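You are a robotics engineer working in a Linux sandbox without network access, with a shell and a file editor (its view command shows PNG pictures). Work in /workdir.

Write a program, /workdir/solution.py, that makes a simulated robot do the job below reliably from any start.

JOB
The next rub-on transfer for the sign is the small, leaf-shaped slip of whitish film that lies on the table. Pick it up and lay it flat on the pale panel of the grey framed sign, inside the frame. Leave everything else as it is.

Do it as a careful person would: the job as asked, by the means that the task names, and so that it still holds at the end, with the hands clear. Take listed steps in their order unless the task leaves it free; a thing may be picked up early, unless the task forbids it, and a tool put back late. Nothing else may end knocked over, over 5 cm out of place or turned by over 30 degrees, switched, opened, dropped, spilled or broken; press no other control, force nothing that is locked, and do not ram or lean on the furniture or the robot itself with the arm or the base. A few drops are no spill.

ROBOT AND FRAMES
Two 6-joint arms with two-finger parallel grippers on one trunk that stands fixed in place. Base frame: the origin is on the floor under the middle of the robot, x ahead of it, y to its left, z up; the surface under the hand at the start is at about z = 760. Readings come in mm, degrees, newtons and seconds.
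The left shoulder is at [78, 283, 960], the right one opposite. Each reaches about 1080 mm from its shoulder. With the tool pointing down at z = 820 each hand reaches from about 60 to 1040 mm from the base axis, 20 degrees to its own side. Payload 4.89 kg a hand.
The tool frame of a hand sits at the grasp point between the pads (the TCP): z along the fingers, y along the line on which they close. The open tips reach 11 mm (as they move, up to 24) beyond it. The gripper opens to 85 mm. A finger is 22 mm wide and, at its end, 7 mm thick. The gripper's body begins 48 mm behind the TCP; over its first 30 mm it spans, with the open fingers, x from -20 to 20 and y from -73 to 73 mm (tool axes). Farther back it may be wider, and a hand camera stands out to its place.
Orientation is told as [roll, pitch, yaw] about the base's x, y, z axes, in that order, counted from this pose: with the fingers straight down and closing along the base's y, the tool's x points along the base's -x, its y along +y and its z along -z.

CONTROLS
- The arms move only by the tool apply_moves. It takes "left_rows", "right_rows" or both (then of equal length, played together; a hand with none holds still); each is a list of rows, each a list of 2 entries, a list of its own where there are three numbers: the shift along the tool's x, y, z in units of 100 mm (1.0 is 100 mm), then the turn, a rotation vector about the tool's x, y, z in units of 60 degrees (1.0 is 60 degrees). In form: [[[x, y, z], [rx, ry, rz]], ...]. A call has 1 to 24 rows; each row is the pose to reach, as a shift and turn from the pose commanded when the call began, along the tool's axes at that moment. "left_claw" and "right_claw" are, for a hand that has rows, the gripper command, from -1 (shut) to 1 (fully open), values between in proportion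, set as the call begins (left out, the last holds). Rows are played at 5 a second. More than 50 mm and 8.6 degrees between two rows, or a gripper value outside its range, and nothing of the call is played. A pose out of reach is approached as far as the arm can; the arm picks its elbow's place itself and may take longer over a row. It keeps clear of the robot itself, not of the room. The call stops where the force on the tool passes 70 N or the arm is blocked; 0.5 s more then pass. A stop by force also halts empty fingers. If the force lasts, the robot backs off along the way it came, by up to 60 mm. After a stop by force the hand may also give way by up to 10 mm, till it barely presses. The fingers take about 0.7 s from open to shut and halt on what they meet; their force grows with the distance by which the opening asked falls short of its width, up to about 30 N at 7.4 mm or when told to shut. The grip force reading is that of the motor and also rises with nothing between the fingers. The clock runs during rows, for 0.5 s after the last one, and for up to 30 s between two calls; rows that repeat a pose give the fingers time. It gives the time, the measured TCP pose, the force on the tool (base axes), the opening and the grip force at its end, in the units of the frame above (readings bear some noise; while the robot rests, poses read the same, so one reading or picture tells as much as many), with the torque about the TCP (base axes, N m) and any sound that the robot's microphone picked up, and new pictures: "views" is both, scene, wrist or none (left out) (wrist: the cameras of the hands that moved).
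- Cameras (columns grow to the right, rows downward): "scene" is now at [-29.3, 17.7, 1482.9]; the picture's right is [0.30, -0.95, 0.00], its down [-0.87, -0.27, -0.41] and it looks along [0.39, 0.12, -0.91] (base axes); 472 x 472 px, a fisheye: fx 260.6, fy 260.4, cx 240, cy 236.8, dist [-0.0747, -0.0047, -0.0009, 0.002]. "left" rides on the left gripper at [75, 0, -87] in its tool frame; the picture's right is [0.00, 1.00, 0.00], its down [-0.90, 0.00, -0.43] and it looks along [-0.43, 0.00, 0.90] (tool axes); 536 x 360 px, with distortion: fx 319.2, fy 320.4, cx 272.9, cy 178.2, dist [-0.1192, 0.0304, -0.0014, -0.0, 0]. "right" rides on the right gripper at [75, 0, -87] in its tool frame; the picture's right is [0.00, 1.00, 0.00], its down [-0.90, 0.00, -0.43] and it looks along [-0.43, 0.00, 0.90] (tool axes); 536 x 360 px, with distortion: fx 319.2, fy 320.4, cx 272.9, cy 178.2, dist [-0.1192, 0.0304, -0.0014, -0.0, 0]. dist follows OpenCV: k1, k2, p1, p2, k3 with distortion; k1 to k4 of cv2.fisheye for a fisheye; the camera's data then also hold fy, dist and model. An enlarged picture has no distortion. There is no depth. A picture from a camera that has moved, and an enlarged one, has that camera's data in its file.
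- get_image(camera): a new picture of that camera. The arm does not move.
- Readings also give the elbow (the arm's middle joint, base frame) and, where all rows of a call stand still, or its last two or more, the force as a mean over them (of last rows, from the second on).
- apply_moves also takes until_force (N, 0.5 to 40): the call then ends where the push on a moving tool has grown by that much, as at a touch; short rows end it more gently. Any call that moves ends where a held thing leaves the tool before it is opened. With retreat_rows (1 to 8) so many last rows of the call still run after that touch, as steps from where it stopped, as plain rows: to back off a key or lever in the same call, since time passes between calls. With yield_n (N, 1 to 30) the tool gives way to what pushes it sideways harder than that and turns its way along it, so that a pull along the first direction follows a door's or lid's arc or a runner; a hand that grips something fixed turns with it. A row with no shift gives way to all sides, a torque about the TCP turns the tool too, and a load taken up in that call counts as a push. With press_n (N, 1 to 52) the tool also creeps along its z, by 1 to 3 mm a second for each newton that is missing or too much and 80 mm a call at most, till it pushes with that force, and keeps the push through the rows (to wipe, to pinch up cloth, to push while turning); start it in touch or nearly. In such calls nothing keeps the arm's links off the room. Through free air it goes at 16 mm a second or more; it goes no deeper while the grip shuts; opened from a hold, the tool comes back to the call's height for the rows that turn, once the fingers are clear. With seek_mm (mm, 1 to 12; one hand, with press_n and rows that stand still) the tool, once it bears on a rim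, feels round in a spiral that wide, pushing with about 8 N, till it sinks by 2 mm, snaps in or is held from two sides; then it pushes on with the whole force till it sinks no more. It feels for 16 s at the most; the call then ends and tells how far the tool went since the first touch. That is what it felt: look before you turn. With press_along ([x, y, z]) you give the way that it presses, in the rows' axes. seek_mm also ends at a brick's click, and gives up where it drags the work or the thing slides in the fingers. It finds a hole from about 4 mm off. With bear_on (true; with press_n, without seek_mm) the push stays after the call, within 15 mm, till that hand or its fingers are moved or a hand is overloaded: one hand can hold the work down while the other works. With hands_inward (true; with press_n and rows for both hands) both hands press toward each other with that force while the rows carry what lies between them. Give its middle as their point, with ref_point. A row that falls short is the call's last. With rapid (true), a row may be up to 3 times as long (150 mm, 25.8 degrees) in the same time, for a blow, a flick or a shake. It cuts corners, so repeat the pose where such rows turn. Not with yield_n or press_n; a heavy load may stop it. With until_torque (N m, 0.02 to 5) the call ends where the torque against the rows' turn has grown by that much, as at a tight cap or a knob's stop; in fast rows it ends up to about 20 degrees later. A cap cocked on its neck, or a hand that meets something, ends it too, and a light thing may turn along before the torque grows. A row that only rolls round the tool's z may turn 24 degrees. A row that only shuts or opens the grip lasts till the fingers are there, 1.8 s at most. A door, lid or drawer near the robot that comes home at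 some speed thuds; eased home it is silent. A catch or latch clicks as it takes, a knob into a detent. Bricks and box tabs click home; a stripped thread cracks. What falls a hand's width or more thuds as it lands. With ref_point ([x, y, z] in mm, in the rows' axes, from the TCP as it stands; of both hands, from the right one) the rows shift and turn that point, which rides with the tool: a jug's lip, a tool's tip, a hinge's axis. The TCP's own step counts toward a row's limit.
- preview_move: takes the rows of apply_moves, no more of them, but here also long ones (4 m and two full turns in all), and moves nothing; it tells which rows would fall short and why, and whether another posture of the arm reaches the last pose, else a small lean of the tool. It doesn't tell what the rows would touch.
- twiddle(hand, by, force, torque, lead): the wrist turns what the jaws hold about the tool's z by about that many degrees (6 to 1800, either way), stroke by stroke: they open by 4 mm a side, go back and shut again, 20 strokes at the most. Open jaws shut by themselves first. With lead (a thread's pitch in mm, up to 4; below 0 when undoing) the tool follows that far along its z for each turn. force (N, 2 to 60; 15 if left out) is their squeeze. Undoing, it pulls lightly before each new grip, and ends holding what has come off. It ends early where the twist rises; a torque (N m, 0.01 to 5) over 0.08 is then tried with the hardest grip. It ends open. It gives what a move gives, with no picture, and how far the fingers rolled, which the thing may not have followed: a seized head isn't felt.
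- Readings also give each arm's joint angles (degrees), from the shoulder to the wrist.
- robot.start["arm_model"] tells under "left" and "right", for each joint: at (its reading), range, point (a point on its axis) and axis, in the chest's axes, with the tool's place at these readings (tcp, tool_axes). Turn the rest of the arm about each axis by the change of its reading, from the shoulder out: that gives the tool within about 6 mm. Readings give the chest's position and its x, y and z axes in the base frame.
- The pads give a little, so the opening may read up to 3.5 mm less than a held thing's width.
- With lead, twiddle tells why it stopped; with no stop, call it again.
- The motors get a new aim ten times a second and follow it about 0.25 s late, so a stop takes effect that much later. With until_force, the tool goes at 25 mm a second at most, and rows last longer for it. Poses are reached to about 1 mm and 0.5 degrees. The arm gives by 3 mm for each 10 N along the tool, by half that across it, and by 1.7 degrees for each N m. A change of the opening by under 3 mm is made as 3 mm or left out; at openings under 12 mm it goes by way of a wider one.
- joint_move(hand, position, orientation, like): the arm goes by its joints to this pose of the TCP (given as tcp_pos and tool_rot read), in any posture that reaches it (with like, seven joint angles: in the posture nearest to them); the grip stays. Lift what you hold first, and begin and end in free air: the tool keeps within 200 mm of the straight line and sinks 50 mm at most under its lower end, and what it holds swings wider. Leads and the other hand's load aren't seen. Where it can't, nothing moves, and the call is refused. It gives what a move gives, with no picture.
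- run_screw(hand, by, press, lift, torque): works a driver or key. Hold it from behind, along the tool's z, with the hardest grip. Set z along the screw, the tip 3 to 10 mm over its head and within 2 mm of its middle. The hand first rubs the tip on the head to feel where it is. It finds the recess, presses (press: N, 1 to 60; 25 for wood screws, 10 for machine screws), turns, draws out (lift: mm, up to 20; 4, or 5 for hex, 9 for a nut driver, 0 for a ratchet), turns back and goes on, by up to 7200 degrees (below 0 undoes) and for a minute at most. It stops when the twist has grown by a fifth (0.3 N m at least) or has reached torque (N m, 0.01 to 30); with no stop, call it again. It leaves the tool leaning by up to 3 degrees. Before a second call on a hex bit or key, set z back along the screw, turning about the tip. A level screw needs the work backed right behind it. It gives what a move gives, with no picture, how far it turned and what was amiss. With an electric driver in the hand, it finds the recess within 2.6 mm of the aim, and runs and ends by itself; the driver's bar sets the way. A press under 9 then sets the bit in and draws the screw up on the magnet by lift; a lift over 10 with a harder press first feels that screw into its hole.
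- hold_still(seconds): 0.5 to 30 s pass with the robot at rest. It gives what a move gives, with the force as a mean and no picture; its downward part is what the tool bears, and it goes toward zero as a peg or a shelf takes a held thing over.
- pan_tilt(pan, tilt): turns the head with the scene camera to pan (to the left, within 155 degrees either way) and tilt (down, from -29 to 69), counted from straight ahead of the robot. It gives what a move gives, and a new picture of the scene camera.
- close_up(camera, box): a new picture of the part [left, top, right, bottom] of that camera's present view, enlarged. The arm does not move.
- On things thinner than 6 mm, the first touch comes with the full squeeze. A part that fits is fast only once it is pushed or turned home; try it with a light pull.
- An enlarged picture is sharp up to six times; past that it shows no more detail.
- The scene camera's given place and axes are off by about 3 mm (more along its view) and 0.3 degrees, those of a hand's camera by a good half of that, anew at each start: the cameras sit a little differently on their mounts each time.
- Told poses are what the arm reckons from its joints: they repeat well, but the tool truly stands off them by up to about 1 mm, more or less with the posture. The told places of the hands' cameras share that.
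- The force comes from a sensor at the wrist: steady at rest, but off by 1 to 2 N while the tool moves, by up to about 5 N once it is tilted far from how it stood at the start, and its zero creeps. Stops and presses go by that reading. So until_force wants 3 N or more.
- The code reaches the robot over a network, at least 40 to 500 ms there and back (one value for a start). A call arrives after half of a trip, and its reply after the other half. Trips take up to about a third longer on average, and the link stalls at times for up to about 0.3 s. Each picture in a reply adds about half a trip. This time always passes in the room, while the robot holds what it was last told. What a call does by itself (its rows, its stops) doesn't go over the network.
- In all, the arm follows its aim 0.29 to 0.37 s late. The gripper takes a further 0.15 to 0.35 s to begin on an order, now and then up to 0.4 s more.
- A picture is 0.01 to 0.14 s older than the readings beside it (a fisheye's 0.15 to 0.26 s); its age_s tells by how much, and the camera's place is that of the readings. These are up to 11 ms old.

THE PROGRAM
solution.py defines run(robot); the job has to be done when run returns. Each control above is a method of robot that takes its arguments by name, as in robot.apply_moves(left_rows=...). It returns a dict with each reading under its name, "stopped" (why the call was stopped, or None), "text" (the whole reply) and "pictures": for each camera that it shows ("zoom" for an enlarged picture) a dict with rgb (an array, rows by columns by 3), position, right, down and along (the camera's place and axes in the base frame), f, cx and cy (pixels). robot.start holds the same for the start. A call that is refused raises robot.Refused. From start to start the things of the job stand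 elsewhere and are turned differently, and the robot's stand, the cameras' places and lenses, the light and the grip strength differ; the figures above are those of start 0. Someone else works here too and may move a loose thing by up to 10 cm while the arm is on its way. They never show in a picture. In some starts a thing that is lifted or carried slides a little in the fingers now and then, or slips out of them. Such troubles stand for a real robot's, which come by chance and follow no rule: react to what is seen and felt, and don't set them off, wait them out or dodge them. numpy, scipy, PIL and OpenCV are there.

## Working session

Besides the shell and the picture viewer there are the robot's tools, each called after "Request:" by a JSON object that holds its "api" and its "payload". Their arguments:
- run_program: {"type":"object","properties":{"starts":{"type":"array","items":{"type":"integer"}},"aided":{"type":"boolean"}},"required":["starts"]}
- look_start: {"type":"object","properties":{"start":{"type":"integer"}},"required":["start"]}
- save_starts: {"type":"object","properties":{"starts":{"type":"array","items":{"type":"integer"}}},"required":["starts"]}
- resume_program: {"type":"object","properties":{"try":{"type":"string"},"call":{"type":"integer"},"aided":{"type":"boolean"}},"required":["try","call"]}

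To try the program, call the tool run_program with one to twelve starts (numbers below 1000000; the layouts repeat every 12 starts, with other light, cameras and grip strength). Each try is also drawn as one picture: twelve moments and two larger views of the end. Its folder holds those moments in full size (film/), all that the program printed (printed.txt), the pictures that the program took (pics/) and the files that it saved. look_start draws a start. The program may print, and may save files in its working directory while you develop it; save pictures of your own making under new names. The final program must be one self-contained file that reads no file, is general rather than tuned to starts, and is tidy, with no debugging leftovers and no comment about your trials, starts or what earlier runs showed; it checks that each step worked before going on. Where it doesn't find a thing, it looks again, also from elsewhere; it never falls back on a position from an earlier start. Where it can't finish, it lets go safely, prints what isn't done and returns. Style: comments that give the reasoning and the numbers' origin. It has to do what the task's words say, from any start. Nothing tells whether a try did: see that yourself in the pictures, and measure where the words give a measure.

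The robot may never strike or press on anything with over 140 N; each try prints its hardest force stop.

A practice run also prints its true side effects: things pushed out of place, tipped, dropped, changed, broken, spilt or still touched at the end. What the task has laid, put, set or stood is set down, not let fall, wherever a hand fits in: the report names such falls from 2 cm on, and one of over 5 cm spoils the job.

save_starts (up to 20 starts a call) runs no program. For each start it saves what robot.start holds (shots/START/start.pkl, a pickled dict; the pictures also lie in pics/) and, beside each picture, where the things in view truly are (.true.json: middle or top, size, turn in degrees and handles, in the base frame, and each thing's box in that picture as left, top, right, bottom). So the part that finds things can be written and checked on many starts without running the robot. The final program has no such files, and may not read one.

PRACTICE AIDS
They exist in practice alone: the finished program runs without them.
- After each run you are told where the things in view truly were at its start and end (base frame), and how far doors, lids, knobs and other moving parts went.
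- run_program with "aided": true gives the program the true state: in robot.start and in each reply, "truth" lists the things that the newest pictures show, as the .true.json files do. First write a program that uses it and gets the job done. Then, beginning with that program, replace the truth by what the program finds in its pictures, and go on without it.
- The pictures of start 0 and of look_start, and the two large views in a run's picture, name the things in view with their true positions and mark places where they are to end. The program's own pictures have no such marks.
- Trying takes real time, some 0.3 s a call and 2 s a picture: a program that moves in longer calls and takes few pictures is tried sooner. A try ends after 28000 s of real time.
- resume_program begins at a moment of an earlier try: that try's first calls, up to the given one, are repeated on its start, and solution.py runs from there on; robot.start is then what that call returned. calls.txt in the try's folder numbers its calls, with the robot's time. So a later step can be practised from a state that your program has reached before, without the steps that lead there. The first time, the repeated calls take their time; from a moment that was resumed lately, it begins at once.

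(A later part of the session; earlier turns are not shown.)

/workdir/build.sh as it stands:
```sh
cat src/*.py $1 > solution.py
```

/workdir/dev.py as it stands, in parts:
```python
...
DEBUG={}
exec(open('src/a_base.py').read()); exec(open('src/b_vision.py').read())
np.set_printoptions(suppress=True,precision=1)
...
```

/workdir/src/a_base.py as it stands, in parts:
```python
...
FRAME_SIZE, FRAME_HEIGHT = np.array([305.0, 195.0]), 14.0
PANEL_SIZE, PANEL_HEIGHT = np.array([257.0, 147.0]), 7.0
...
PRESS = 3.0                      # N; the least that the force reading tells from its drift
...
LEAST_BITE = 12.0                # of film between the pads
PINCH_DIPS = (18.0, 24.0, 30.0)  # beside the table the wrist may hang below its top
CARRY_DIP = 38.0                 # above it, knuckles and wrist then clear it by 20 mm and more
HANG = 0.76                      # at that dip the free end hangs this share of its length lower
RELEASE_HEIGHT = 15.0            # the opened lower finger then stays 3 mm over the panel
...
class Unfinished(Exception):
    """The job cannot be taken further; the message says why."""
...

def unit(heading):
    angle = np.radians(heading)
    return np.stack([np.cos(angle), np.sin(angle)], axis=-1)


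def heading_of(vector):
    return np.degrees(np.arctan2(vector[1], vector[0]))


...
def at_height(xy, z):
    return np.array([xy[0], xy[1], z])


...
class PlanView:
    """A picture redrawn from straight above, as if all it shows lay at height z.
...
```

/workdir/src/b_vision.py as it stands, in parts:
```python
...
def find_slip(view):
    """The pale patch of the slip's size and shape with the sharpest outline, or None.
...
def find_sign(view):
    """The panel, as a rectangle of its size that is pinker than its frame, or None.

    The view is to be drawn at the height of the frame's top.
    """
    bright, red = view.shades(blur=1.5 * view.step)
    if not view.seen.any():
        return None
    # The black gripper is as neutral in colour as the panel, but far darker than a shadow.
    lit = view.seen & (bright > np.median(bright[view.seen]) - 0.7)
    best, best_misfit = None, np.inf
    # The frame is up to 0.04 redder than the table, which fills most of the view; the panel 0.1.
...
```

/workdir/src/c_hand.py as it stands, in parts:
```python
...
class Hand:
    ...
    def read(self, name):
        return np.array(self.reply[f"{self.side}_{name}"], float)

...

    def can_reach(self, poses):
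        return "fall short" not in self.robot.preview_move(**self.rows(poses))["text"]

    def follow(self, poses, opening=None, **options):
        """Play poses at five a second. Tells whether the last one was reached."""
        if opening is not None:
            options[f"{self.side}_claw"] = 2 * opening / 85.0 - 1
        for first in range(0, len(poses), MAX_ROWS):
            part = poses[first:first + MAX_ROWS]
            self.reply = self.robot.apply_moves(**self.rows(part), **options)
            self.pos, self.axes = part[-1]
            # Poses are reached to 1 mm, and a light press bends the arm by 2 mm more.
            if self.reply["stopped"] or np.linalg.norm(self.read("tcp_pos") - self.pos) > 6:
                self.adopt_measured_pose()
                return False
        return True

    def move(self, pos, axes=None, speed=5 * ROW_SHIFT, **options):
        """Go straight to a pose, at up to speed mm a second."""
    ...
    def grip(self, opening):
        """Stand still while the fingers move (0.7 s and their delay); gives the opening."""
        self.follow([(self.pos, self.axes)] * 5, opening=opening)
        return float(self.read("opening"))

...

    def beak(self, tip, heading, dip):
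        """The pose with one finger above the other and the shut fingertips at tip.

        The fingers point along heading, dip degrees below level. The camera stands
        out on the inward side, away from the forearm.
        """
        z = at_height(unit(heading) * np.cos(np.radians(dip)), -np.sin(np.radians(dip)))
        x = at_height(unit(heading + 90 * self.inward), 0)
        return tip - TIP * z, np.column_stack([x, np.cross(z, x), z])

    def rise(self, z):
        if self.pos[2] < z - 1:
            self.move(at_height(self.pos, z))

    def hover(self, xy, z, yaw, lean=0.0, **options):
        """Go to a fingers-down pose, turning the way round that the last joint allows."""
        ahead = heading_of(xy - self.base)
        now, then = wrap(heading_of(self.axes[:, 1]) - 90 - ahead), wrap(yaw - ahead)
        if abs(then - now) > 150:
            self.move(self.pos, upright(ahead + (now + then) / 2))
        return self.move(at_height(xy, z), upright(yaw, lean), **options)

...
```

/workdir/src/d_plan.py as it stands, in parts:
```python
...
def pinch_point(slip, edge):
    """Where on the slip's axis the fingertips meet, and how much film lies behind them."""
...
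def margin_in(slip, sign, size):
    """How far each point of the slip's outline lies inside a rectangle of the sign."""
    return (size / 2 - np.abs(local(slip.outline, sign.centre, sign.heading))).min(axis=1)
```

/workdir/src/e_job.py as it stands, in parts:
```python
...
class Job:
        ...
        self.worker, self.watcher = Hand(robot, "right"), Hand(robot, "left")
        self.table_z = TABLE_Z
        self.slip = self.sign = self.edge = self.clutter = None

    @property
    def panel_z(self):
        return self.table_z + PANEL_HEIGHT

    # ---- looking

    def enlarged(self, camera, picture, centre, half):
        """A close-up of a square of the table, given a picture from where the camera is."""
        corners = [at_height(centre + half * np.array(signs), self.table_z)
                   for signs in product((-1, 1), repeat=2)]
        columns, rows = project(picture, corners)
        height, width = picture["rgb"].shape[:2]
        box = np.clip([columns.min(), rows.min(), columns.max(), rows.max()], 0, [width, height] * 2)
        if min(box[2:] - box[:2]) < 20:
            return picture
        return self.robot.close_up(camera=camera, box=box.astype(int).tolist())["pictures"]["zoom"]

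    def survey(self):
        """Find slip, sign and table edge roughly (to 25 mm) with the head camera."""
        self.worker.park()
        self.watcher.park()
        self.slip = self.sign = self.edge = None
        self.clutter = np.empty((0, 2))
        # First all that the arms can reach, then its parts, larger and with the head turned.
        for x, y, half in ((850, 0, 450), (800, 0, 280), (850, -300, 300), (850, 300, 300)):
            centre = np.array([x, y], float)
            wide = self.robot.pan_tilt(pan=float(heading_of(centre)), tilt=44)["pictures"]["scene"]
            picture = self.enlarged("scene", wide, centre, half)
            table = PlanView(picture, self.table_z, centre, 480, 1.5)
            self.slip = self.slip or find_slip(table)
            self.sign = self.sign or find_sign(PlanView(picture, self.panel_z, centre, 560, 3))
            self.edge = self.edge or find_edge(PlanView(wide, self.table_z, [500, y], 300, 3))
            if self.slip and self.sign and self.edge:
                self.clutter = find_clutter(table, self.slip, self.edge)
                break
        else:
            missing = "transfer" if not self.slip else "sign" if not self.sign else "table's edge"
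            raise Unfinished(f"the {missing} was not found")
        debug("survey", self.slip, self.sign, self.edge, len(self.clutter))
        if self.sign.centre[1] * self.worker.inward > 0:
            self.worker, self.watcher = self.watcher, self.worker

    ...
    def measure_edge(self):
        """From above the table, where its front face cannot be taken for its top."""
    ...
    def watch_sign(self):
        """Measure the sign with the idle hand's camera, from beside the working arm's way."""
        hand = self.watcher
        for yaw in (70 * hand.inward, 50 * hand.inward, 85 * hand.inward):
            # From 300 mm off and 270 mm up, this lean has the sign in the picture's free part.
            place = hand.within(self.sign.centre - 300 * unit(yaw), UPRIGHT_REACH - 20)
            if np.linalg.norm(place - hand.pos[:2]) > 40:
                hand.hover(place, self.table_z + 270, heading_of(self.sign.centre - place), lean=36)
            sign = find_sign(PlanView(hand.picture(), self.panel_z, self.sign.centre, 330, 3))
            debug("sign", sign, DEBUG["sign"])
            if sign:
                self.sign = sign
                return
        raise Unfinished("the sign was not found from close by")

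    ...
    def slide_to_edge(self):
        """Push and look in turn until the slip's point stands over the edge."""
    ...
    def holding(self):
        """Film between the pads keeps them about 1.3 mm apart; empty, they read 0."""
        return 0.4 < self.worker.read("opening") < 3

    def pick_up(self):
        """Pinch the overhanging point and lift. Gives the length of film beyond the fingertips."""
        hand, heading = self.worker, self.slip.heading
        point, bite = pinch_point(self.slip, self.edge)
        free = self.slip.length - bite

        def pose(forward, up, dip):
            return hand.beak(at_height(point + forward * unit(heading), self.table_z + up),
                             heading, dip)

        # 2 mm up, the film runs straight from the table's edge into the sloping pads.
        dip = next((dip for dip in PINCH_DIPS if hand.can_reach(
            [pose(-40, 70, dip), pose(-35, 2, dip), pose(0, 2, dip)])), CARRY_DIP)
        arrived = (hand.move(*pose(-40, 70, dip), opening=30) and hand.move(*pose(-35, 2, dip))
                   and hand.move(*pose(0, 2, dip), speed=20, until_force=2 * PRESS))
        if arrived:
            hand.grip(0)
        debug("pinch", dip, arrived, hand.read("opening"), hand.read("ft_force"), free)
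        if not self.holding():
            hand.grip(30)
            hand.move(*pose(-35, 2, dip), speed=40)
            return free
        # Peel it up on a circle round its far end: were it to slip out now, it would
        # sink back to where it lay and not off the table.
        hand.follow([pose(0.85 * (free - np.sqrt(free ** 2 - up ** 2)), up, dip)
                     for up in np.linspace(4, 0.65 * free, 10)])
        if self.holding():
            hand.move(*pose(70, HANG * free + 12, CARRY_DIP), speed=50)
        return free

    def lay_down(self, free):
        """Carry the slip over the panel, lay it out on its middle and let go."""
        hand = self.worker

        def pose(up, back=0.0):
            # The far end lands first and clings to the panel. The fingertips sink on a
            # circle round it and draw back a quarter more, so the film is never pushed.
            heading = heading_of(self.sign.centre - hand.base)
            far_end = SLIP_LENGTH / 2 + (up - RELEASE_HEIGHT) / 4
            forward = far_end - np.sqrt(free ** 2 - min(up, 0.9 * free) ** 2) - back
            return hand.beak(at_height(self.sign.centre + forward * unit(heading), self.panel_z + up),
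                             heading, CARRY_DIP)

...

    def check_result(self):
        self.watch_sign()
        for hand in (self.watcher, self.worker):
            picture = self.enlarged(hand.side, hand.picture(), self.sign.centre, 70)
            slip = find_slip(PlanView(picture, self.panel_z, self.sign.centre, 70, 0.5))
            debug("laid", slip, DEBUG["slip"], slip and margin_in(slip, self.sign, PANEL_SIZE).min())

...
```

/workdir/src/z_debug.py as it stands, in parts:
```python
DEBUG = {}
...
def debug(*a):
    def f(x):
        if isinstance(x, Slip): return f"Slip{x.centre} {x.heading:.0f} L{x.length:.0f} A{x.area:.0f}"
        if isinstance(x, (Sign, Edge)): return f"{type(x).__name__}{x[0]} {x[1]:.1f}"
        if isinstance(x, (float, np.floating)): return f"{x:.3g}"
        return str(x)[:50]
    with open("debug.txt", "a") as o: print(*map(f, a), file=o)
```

```bash
cd /workdir && python - <<'E'
import re
p='src/a_base.py'; s=open(p).read()
s=s.replace("""PINCH_DIPS = (18.0, 24.0, 30.0)  # beside the table the wrist may hang below its top
CARRY_DIP = 38.0                 # above it, knuckles and wrist then clear it by 20 mm and more
""","""DIP = 38.0                       # knuckles and wrist then clear both table and trunk
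""")
open(p,'w').write(s)

p='src/b_vision.py'; s=open(p).read()
s=s.replace("The view is to be drawn at the height of the frame's top.","The view is to be drawn midway between the heights of panel and frame.")
open(p,'w').write(s)

p='src/c_hand.py'; s=open(p).read()
a=s.index("    def can_reach"); b=s.index("    def follow")
s=s[:a]+s[b:]
s=s.replace("def beak(self, tip, heading, dip):","def beak(self, tip, heading):").replace("heading, dip degrees below","heading, DIP degrees below").replace("np.radians(dip)","np.radians(DIP)")
open(p,'w').write(s)

p='src/e_job.py'; s=open(p).read()
s=s.replace("""    # ---- looking
""","""    # ---- looking

    def sign_in(self, picture, centre, half):
        z = self.table_z + (PANEL_HEIGHT + FRAME_HEIGHT) / 2
        return find_sign(PlanView(picture, z, centre, half, 2))
""")
s=s.replace("find_sign(PlanView(picture, self.panel_z, centre, 560, 3))","self.sign_in(picture, centre, 560)")
s=s.replace("find_sign(PlanView(hand.picture(), self.panel_z, self.sign.centre, 330, 3))","self.sign_in(hand.picture(), self.sign.centre, 330)")
a=s.index("    def pick_up"); b=s.index("    def lay_down")
s=s[:a]+'''    def pick_up(self):
        """Pinch the overhanging point and lift. Gives the length of film beyond the fingertips."""
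        hand, heading = self.worker, self.slip.heading
        point, bite = pinch_point(self.slip, self.edge)
        free = self.slip.length - bite

        def pose(forward, up):
            return hand.beak(at_height(point + forward * unit(heading), self.table_z + up), heading)

        # 4 mm up, the film rises from the table's edge into the sloping pads without a kink.
        # Jaws 44 mm wide let 26 mm of level film in before it meets the lower pad.
        if (hand.move(*pose(-28, 60), opening=44) and hand.move(*pose(-28, 4), speed=100)
                and hand.move(*pose(0, 4), speed=20, until_force=2 * PRESS)):
            hand.grip(0)
        debug("pinch", hand.read("opening"), hand.read("ft_force"), free)
        if not self.holding():
            hand.grip(44)
            hand.move(*pose(-28, 4), speed=40)
            return free
        # Peel it up on a circle round its far end: were it to slip out now, it would
        # sink back to where it lay and not off the table.
        hand.follow([pose(0.85 * (free - np.sqrt(free ** 2 - up ** 2)), up)
                     for up in np.linspace(6, 0.65 * free, 10)])
        debug("peel", hand.read("opening"), hand.reply["stopped"])
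        if self.holding():
            hand.move(*pose(70, HANG * free + 12), speed=50)
            debug("lift", hand.read("opening"), hand.reply["stopped"])
        return free

'''+s[b:]
s=s.replace("heading, CARRY_DIP)","heading)")
s=s.replace("""            if not self.holding():
                return
            if not arrived:""","""            debug("carry", hand.read("opening"), hand.reply["stopped"], hand.pos)
            if not self.holding():
                return
            if not arrived:""")
a=s.index("    def check_result")
s=s[:a]+'''    def lies_flat_on_panel(self):
        """Both hands' cameras see the whole slip inside the frame, and in the same place.

        They look from different sides, at some 45 degrees, so a part that stands
        up by 5 mm would show about 6 mm apart in their views.
        """
        self.watch_sign()
        outlines = []
        for hand in (self.watcher, self.worker):
            picture = self.enlarged(hand.side, hand.picture(), self.sign.centre, 130)
            slip = find_slip(PlanView(picture, self.panel_z, self.sign.centre, 150, 0.7))
            debug("laid", slip, DEBUG["slip"], slip and margin_in(slip, self.sign, PANEL_SIZE).min())
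            if not slip or margin_in(slip, self.sign, PANEL_SIZE).min() < 3:
                return False
            outlines.append(slip.outline)
        apart = max(cKDTree(one).query(other)[0].max() for one, other in (outlines, outlines[::-1]))
        debug("apart", apart)
        return apart < 6

    def do(self):
        for _ in range(5):
            self.survey()
            if margin_in(self.slip, self.sign, PANEL_SIZE).max() < 0:
                self.measure_edge()
                self.slide_to_edge()
                self.watch_sign()
                free = self.pick_up()
                if self.holding():
                    self.lay_down(free)
            hand = self.worker
            hand.rise(self.table_z + 120)
            heading = heading_of(self.sign.centre - hand.base)
            hand.hover(self.sign.centre - 150 * unit(heading), self.table_z + 200, heading, lean=30)
            if self.lies_flat_on_panel():
                return
            print("The transfer is not on the panel yet; looking for it again.")
        raise Unfinished("the transfer does not lie flat on the panel")


def run(robot):
    try:
        Job(robot).do()
    except Unfinished as reason:
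        print(f"Not done: {reason}.")
'''
open(p,'w').write(s)
E
bash build.sh
```

```text
(no output)
```

Request:
{"api": "run_program", "payload": {"starts": [0,1,2,3,4,5]}}

```text
start 0: the program ran to its end; ended at 107 s after 52 calls; force stops 0; side effects: none; picture: runs/022_start0/film.png
truly, at the start (base frame, mm): olive sprig transfer middle [800.0, -100.0, 760.0], its own corners [[800.0, -87.0, 760.0], [764.0, -116.0, 760.0], [833.0, -102.0, 760.0], [838.0, -83.0, 760.0]], 100% lying open; sign panel top [1019.0, -75.0, 767.0], turned -94.0 degrees; burnisher middle [675.0, -303.0, 765.0], turned -90.0 degrees; bare wood plaque middle [910.0, 370.0, 766.0], turned -87.0 degrees; old wood plaque middle [900.0, 565.0, 766.0], turned -94.0 degrees; white backing board middle [933.0, 168.0, 761.0], turned -77.0 degrees; paint brush middle [1015.0, 370.0, 767.0], turned 88.0 degrees; hot glue gun middle [920.0, -505.0, 775.0], turned -90.0 degrees; silicone glue mat middle [925.0, -520.0, 761.0], turned -88.0 degrees; printout middle [1001.0, 204.0, 763.0], its own corners [[941.0, 279.0, 763.0], [944.0, 127.0, 763.0], [1060.0, 129.0, 763.0], [1057.0, 281.0, 761.0]], 100% lying open
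truly, at the end (base frame, mm): olive sprig transfer middle [1015.0, -74.0, 767.0], its own corners [[1014.0, -61.0, 767.0], [980.0, -92.0, 767.0], [1048.0, -74.0, 767.0], [1052.0, -56.0, 767.0]], 100% lying open; sign panel top [1019.0, -75.0, 767.0], turned -94.0 degrees; framed sign middle [1019.0, -75.0, 767.0], turned -94.0 degrees; white backing board middle [933.0, 168.0, 761.0], turned -77.0 degrees; printout middle [1001.0, 204.0, 763.0], its own corners [[941.0, 279.0, 763.0], [944.0, 127.0, 763.0], [1060.0, 129.0, 763.0], [1057.0, 281.0, 761.0]], 100% lying open; lid middle [1110.0, 300.0, 839.0], turned -100.0 degrees; bare wood plaque middle [910.0, 370.0, 766.0], turned -87.0 degrees; chalk paint pot middle [1110.0, 300.0, 801.0], turned -100.0 degrees; paint brush middle [1015.0, 370.0, 767.0], turned 88.0 degrees; burnisher middle [675.0, -303.0, 765.0], turned -90.0 degrees; metal word middle [1158.0, -179.0, 761.0], turned -114.0 degrees; brush rinsing jar middle [1130.0, 420.0, 812.0], turned -90.0 degrees; wooden heart middle [1072.0, -401.0, 762.0], turned -70.0 degrees; craft stick middle [1215.0, 235.0, 761.0], turned -78.0 degrees; pencil middle [1215.0, -270.0, 764.0], turned -82.0 degrees; glue gun trigger middle [920.0, -508.0, 775.0], slid to -0.0 (shut 0.0, open 12.0)
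truly, parts that move: glue gun switch slides from 0 (shut) to 8 (open) mm: 0 at the start, 0 to 0 on the way, 0 at the end; loaded glue stick slides from 0 (shut) to 50 (open) mm: 0 at the start, 0 to 0 on the way, 0 at the end; glue gun trigger slides from 0 (shut) to 12 (open) mm: -0 at the start, -0 to -0 on the way, -0 at the end

start 1: the program ran to its end; ended at 108 s after 52 calls; force stops 0; side effects: none; picture: runs/022_start1/film.png
truly, at the start (base frame, mm): olive sprig transfer middle [800.0, -100.0, 760.0], its own corners [[800.0, -87.0, 760.0], [764.0, -116.0, 760.0], [833.0, -102.0, 760.0], [838.0, -83.0, 760.0]], 100% lying open; sign panel top [983.0, -238.0, 767.0], turned 7.0 degrees; burnisher middle [675.0, -303.0, 765.0], turned -90.0 degrees; white backing board middle [933.0, 168.0, 761.0], turned -77.0 degrees
truly, at the end (base frame, mm): olive sprig transfer middle [980.0, -242.0, 767.0], its own corners [[981.0, -229.0, 767.0], [944.0, -254.0, 767.0], [1013.0, -247.0, 767.0], [1020.0, -229.0, 767.0]], 100% lying open; sign panel top [983.0, -238.0, 767.0], turned 7.0 degrees; framed sign middle [983.0, -238.0, 768.0], turned 7.0 degrees; burnisher middle [675.0, -303.0, 765.0], turned -90.0 degrees; white backing board middle [933.0, 168.0, 761.0], turned -77.0 degrees; glue gun trigger middle [920.0, -508.0, 775.0], slid to -0.0 (shut 0.0, open 12.0); hot glue gun middle [920.0, -505.0, 775.0], turned -90.0 degrees; silicone glue mat middle [925.0, -520.0, 761.0], turned -88.0 degrees; printout middle [1001.0, 204.0, 763.0], its own corners [[941.0, 279.0, 763.0], [944.0, 127.0, 763.0], [1060.0, 129.0, 763.0], [1057.0, 281.0, 761.0]], 100% lying open; wooden heart middle [1072.0, -401.0, 762.0],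 turned -70.0 degrees; wooden star middle [1087.0, -466.0, 762.0], turned -98.0 degrees; lid middle [1110.0, 300.0, 839.0], turned -100.0 degrees; metal word middle [1158.0, -179.0, 761.0], turned -114.0 degrees; bare wood plaque middle [910.0, 370.0, 766.0], turned -87.0 degrees; chalk paint pot middle [1110.0, 300.0, 801.0], turned -100.0 degrees; pencil middle [1215.0, -270.0, 764.0], turned -82.0 degrees
truly, parts that move: glue gun switch slides from 0 (shut) to 8 (open) mm: 0 at the start, 0 to 0 on the way, 0 at the end; loaded glue stick slides from 0 (shut) to 50 (open) mm: 0 at the start, 0 to 0 on the way, 0 at the end; glue gun trigger slides from 0 (shut) to 12 (open) mm: -0 at the start, -0 to -0 on the way, -0 at the end

start 2: the program ran to its end; ended at 116 s after 52 calls; force stops 0; side effects: none; picture: runs/022_start2/film.png
truly, at the start (base frame, mm): olive sprig transfer middle [750.0, -150.0, 760.0], its own corners [[750.0, -137.0, 760.0], [714.0, -166.0, 760.0], [783.0, -152.0, 760.0], [788.0, -133.0, 760.0]], 100% lying open; sign panel top [984.0, -152.0, 767.0], turned -91.0 degrees; burnisher middle [625.0, -353.0, 765.0], turned -90.0 degrees; bare wood plaque middle [860.0, 320.0, 766.0], turned -87.0 degrees; white backing board middle [883.0, 118.0, 761.0], turned -77.0 degrees; glue gun switch middle [835.0, -590.0, 792.0], slid to 0.0 (shut 0.0, open 8.0); hot glue gun middle [870.0, -555.0, 775.0], turned -90.0 degrees; printout middle [951.0, 154.0, 763.0], its own corners [[891.0, 229.0, 763.0], [894.0, 77.0, 763.0], [1010.0, 79.0, 763.0], [1007.0, 231.0, 761.0]], 100% lying open; paint brush middle [965.0, 320.0, 767.0], turned 88.0 degrees; loaded glue stick middle [835.0, -623.0, 776.0], slid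 to 0.0 (shut 0.0, open 50.0); silicone glue mat middle [875.0, -570.0, 761.0], turned -88.0 degrees; old wood plaque middle [850.0, 515.0, 766.0], turned -94.0 degrees
truly, at the end (base frame, mm): olive sprig transfer middle [984.0, -155.0, 767.0], its own corners [[983.0, -141.0, 767.0], [949.0, -171.0, 767.0], [1017.0, -156.0, 767.0], [1022.0, -138.0, 767.0]], 100% lying open; sign panel top [984.0, -152.0, 767.0], turned -91.0 degrees; framed sign middle [984.0, -152.0, 768.0], turned -91.0 degrees; white backing board middle [883.0, 118.0, 761.0], turned -77.0 degrees; printout middle [951.0, 154.0, 763.0], its own corners [[891.0, 229.0, 763.0], [894.0, 77.0, 763.0], [1010.0, 79.0, 763.0], [1007.0, 231.0, 761.0]], 100% lying open; lid middle [1060.0, 250.0, 839.0], turned -100.0 degrees; chalk paint pot middle [1060.0, 250.0, 801.0], turned -100.0 degrees; bare wood plaque middle [860.0, 320.0, 766.0], turned -87.0 degrees; paint brush middle [965.0, 320.0, 767.0], turned 88.0 degrees; metal word middle [1108.0, -229.0, 761.0], turned -114.0 degrees; burnisher middle [625.0, -353.0, 765.0], turned -90.0 degrees; wooden heart middle [1022.0, -451.0, 762.0], turned -70.0 degrees; brush rinsing jar middle [1080.0, 370.0, 812.0], turned -90.0 degrees; craft stick middle [1165.0, 185.0, 761.0], turned -78.0 degrees; pencil middle [1165.0, -320.0, 764.0], turned -82.0 degrees; glue gun trigger middle [870.0, -558.0, 775.0], slid to -0.0 (shut 0.0, open 12.0)
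truly, parts that move: glue gun switch slides from 0 (shut) to 8 (open) mm: 0 at the start, 0 to 0 on the way, 0 at the end; loaded glue stick slides from 0 (shut) to 50 (open) mm: 0 at the start, 0 to 0 on the way, 0 at the end; glue gun trigger slides from 0 (shut) to 12 (open) mm: -0 at the start, -0 to -0 on the way, -0 at the end

start 3: the program ran to its end; ended at 122 s after 52 calls; force stops 0; side effects: none; picture: runs/022_start3/film.png
truly, at the start (base frame, mm): olive sprig transfer middle [750.0, -100.0, 760.0], its own corners [[750.0, -87.0, 760.0], [714.0, -116.0, 760.0], [783.0, -102.0, 760.0], [788.0, -83.0, 760.0]], 100% lying open; sign panel top [975.0, -181.0, 767.0], turned -109.0 degrees; burnisher middle [625.0, -303.0, 765.0], turned -90.0 degrees; bare wood plaque middle [860.0, 370.0, 766.0], turned -87.0 degrees; white backing board middle [883.0, 168.0, 761.0], turned -77.0 degrees; printout middle [951.0, 204.0, 763.0], its own corners [[891.0, 279.0, 763.0], [894.0, 127.0, 763.0], [1010.0, 129.0, 763.0], [1007.0, 281.0, 761.0]], 100% lying open; paint brush middle [965.0, 370.0, 767.0], turned 88.0 degrees; lid middle [1060.0, 300.0, 839.0], turned -100.0 degrees; old wood plaque middle [850.0, 565.0, 766.0], turned -94.0 degrees; chalk paint pot middle [1060.0, 300.0, 801.0], turned -100.0 degrees; brush rinsing jar middle [1080.0, 420.0, 812.0], turned -90.0 degrees
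truly, at the end (base frame, mm): olive sprig transfer middle [970.0, -185.0, 767.0], its own corners [[970.0, -172.0, 767.0], [935.0, -201.0, 767.0], [1004.0, -188.0, 767.0], [1009.0, -170.0, 767.0]], 100% lying open; sign panel top [975.0, -181.0, 767.0], turned -109.0 degrees; framed sign middle [975.0, -181.0, 768.0], turned -109.0 degrees; white backing board middle [883.0, 168.0, 761.0], turned -77.0 degrees; printout middle [951.0, 204.0, 763.0], its own corners [[891.0, 279.0, 763.0], [894.0, 127.0, 763.0], [1010.0, 129.0, 763.0], [1007.0, 281.0, 761.0]], 100% lying open; burnisher middle [625.0, -303.0, 765.0], turned -90.0 degrees; lid middle [1060.0, 300.0, 839.0], turned -100.0 degrees; wooden heart middle [1022.0, -401.0, 762.0], turned -70.0 degrees; glue gun trigger middle [870.0, -508.0, 775.0], slid to -0.0 (shut 0.0, open 12.0); metal word middle [1108.0, -179.0, 761.0], turned -114.0 degrees; chalk paint pot middle [1060.0, 300.0, 801.0], turned -100.0 degrees; hot glue gun middle [870.0, -505.0, 775.0], turned -90.0 degrees; silicone glue mat middle [875.0, -520.0, 761.0], turned -88.0 degrees; wooden star middle [1037.0, -466.0, 762.0], turned -98.0 degrees; bare wood plaque middle [860.0, 370.0, 766.0], turned -87.0 degrees; pencil middle [1165.0, -270.0, 764.0], turned -82.0 degrees
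truly, parts that move: glue gun switch slides from 0 (shut) to 8 (open) mm: 0 at the start, 0 to 0 on the way, 0 at the end; loaded glue stick slides from 0 (shut) to 50 (open) mm: 0 at the start, 0 to 0 on the way, 0 at the end; glue gun trigger slides from 0 (shut) to 12 (open) mm: -0 at the start, -0 to -0 on the way, -0 at the end

start 4: the program ran to its end; ended at 105 s after 52 calls; force stops 0; side effects: none; picture: runs/022_start4/film.png
truly, at the start (base frame, mm): olive sprig transfer middle [800.0, -100.0, 760.0], its own corners [[800.0, -87.0, 760.0], [764.0, -116.0, 760.0], [833.0, -102.0, 760.0], [838.0, -83.0, 760.0]], 100% lying open; sign panel top [1018.0, -47.0, 767.0], turned -179.0 degrees; burnisher middle [675.0, -303.0, 765.0], turned -90.0 degrees; bare wood plaque middle [910.0, 370.0, 766.0], turned -87.0 degrees; white backing board middle [933.0, 168.0, 761.0], turned -77.0 degrees; printout middle [1001.0, 204.0, 763.0], its own corners [[941.0, 279.0, 763.0], [944.0, 127.0, 763.0], [1060.0, 129.0, 763.0], [1057.0, 281.0, 761.0]], 100% lying open; paint brush middle [1015.0, 370.0, 767.0], turned 88.0 degrees; old wood plaque middle [900.0, 565.0, 766.0], turned -94.0 degrees; lid middle [1110.0, 300.0, 839.0], turned -100.0 degrees; glue gun switch middle [885.0, -540.0, 792.0], slid to 0.0 (shut 0.0, open 8.0); chalk paint pot middle [1110.0, 300.0, 801.0], turned -100.0 degrees; hot glue gun middle [920.0, -505.0, 775.0], turned -90.0 degrees; silicone glue mat middle [925.0, -520.0, 761.0], turned -88.0 degrees; loaded glue stick middle [885.0, -573.0, 776.0], slid to 0.0 (shut 0.0, open 50.0); brush rinsing jar middle [1130.0, 420.0, 812.0], turned -90.0 degrees
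truly, at the end (base frame, mm): olive sprig transfer middle [1016.0, -49.0, 767.0], its own corners [[1014.0, -36.0, 767.0], [982.0, -69.0, 767.0], [1049.0, -48.0, 767.0], [1052.0, -29.0, 767.0]], 100% lying open; sign panel top [1018.0, -47.0, 767.0], turned -179.0 degrees; framed sign middle [1018.0, -47.0, 768.0], turned -179.0 degrees; lid middle [1110.0, 300.0, 839.0], turned -100.0 degrees; white backing board middle [933.0, 168.0, 761.0], turned -77.0 degrees; printout middle [1001.0, 204.0, 763.0], its own corners [[941.0, 279.0, 763.0], [944.0, 127.0, 763.0], [1060.0, 129.0, 763.0], [1057.0, 281.0, 761.0]], 100% lying open; bare wood plaque middle [910.0, 370.0, 766.0], turned -87.0 degrees; chalk paint pot middle [1110.0, 300.0, 801.0], turned -100.0 degrees; paint brush middle [1015.0, 370.0, 767.0], turned 88.0 degrees; burnisher middle [675.0, -303.0, 765.0], turned -90.0 degrees; metal word middle [1158.0, -179.0, 760.0], turned -114.0 degrees; brush rinsing jar middle [1130.0, 420.0, 812.0], turned -90.0 degrees; craft stick middle [1215.0, 235.0, 761.0], turned -78.0 degrees; wooden heart middle [1072.0, -401.0, 762.0], turned -70.0 degrees; old wood plaque middle [900.0, 565.0, 766.0], turned -94.0 degrees; pencil middle [1215.0, -270.0, 764.0], turned -82.0 degrees
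truly, parts that move: glue gun switch slides from 0 (shut) to 8 (open) mm: 0 at the start, 0 to 0 on the way, 0 at the end; loaded glue stick slides from 0 (shut) to 50 (open) mm: 0 at the start, 0 to 0 on the way, 0 at the end; glue gun trigger slides from 0 (shut) to 12 (open) mm: -0 at the start, -0 to -0 on the way, -0 at the end

start 5: the program ran to its end; ended at 108 s after 52 calls; force stops 0; side effects: none; picture: runs/022_start5/film.png
truly, at the start (base frame, mm): olive sprig transfer middle [800.0, -100.0, 760.0], its own corners [[800.0, -87.0, 760.0], [764.0, -116.0, 760.0], [833.0, -102.0, 760.0], [838.0, -83.0, 760.0]], 100% lying open; sign panel top [990.0, -131.0, 767.0], turned -77.0 degrees; burnisher middle [675.0, -303.0, 765.0], turned -90.0 degrees; white backing board middle [933.0, 168.0, 761.0], turned -77.0 degrees; bare wood plaque middle [910.0, 370.0, 766.0], turned -87.0 degrees
truly, at the end (base frame, mm): olive sprig transfer middle [990.0, -133.0, 767.0], its own corners [[990.0, -120.0, 767.0], [955.0, -149.0, 767.0], [1023.0, -134.0, 767.0], [1028.0, -116.0, 767.0]], 100% lying open; sign panel top [990.0, -131.0, 767.0], turned -77.0 degrees; framed sign middle [990.0, -131.0, 768.0], turned -77.0 degrees; white backing board middle [933.0, 168.0, 761.0], turned -77.0 degrees; printout middle [1001.0, 204.0, 763.0], its own corners [[941.0, 279.0, 763.0], [944.0, 127.0, 763.0], [1060.0, 129.0, 763.0], [1057.0, 281.0, 761.0]], 100% lying open; burnisher middle [675.0, -303.0, 765.0], turned -90.0 degrees; lid middle [1110.0, 300.0, 839.0], turned -100.0 degrees; bare wood plaque middle [910.0, 370.0, 766.0], turned -87.0 degrees; chalk paint pot middle [1110.0, 300.0, 801.0], turned -100.0 degrees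; paint brush middle [1015.0, 370.0, 767.0], turned 88.0 degrees; metal word middle [1158.0, -179.0, 761.0], turned -114.0 degrees; wooden heart middle [1072.0, -401.0, 762.0], turned -70.0 degrees; glue gun trigger middle [920.0, -508.0, 775.0], slid to -0.0 (shut 0.0, open 12.0); hot glue gun middle [920.0, -505.0, 775.0], turned -90.0 degrees; silicone glue mat middle [925.0, -520.0, 761.0], turned -88.0 degrees; brush rinsing jar middle [1130.0, 420.0, 812.0], turned -90.0 degrees
truly, parts that move: glue gun switch slides from 0 (shut) to 8 (open) mm: 0 at the start, 0 to 0 on the way, 0 at the end; loaded glue stick slides from 0 (shut) to 50 (open) mm: 0 at the start, 0 to 0 on the way, 0 at the end; glue gun trigger slides from 0 (shut) to 12 (open) mm: -0 at the start, -0 to -0 on the way, -0 at the end
```

```bash
cd /workdir && cp solution.py good_022.py; for d in runs/022_*; do echo $d; grep -E "^(slip|pinch|peel|lift|carry|down|laid|apart|sign)" $d/debug.txt | tail -12 | cut -c1-110 | tr '\n' ';' | sed 's/Slip//g; s/Sign//g'; echo; done
```

```text
runs/022_start0
slip [556.7  20.2] 21 L79 A1347 Edge[541.7  13.9] 0.0 16.7 bite 17.9;sign [1015.4  -74.5] 86.2 0.133;pinch 1.3 [-0.3 -0.9  1.5] 61.5;peel 1.3 None;lift 1.3 None;carry 1.3 None [1021.5  -72.3  845.3];sign [1016.8  -75.2] 86.3 0.243;down 1.3 [ 0.3 -1.   1.4];sign [1014.7  -74.2] 86.2 0.135;laid [1017.1  -70.4] 18 L79 A1337 6.25 36.3;laid [1021.7  -72.8] 19 L80 A1341 6.45 34.2;apart 5.64;
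runs/022_start1
slip [555.2  19. ] 20 L79 A1356 Edge[539.6  14. ] -0.3 29.8 bite 17.2;sign [ 978.5 -239.5] 7.0 0.126;pinch 1.1 [-0.5  0.6  1.9] 62;peel 1.1 None;lift 1.1 None;carry 1.1 None [ 984.7 -238.3  845.7];sign [ 979.6 -242.8] 6.1 0.164;down 1.1 [0.5 1.2 2.4];sign [ 979.3 -239.9] 6.3 0.125;laid [ 983.3 -241.4] 10 L79 A1321 9.03 61;laid [ 981.8 -240.7] 10 L78 A1323 9.46 61.7;apart 2.1;
runs/022_start2
slip [504.9 -30.5] 21 L80 A1376 Edge[490.1 -35.9] 0.0 27.1 bite 18.4;sign [ 983.4 -153.6] 89.4 0.125;pinch 1.2 [-0.2  0.1 -1.8] 61.9;peel 1.2 None;lift 1.2 None;carry 1.2 None [ 989.5 -151.8  845.2];sign [ 983.4 -154. ] 90.0 0.199;down 1.2 [-0.3  2.  -1.7];sign [ 982.4 -154.5] 90.0 0.158;laid [ 989.8 -153.2] 16 L79 A1323 5.64 32.4;laid [ 989.4 -151.3] 16 L81 A1372 8.37 32.4;apart 2.8;
runs/022_start3
slip [503.7  27. ] 22 L80 A1371 Edge[490.4  19.3] 0.1 24.7 bite 19.5;sign [ 971.8 -179.5] 71.1 0.109;pinch 1.3 [ 1.1 -0.1 -0.2] 60.5;peel 1.3 None;lift 1.3 None;carry 1.3 None [ 978.3 -177.8  845.3];sign [ 971.7 -180.7] 71.6 0.266;down 1.3 [ 1.5 -0.1  0.1];sign [ 971.8 -179.2] 71.1 0.112;laid [ 973.9 -182.7] 15 L79 A1315 7.09 39.8;laid [ 978.6 -182.2] 15 L80 A1356 8.61 35.2;apart 5.6;
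runs/022_start4
slip [553.4  19.8] 22 L80 A1384 Edge[538.7  13.6] 0.1 17 bite 18.1;sign [1013.3  -43.9] 0.0 0.105;pinch 1.2 [ 0.2  2.2 -0.7] 62.2;peel 1.2 None;lift 1.2 None;carry 1.2 None [1019.1  -41.6  845.6];sign [1014.3  -48.6] 0.8 0.243;down 1.2 [ 0.8  2.5 -0.3];sign [1013.4  -46.2] 0.8 0.133;laid [1016.7  -47.3] 21 L79 A1302 4.86 52.1;laid [1021.1  -45.6] 21 L80 A1369 6.3 53.4;apart 5.6;
runs/022_start5
slip [555.5  18.2] 23 L79 A1361 Edge[540.   11.9] 0.0 24.3 bite 16.7;sign [ 990.4 -132.7] -77.0 0.143;pinch 1.2 [-0.2 -0.6 -2.8] 62.8;peel 1.2 None;lift 1.2 None;carry 1.2 None [ 996.3 -130.9  846. ];sign [ 991.7 -132.1] -75.1 0.23;down 1.2 [ 0.  -0.3 -3. ];sign [ 991.3 -132.9] -75.5 0.175;laid [ 997.1 -132.5] 16 L80 A1332 7.16 31.6;laid [ 995.8 -131.6] 17 L79 A1334 8.92 33.1;apart 2.1;
```

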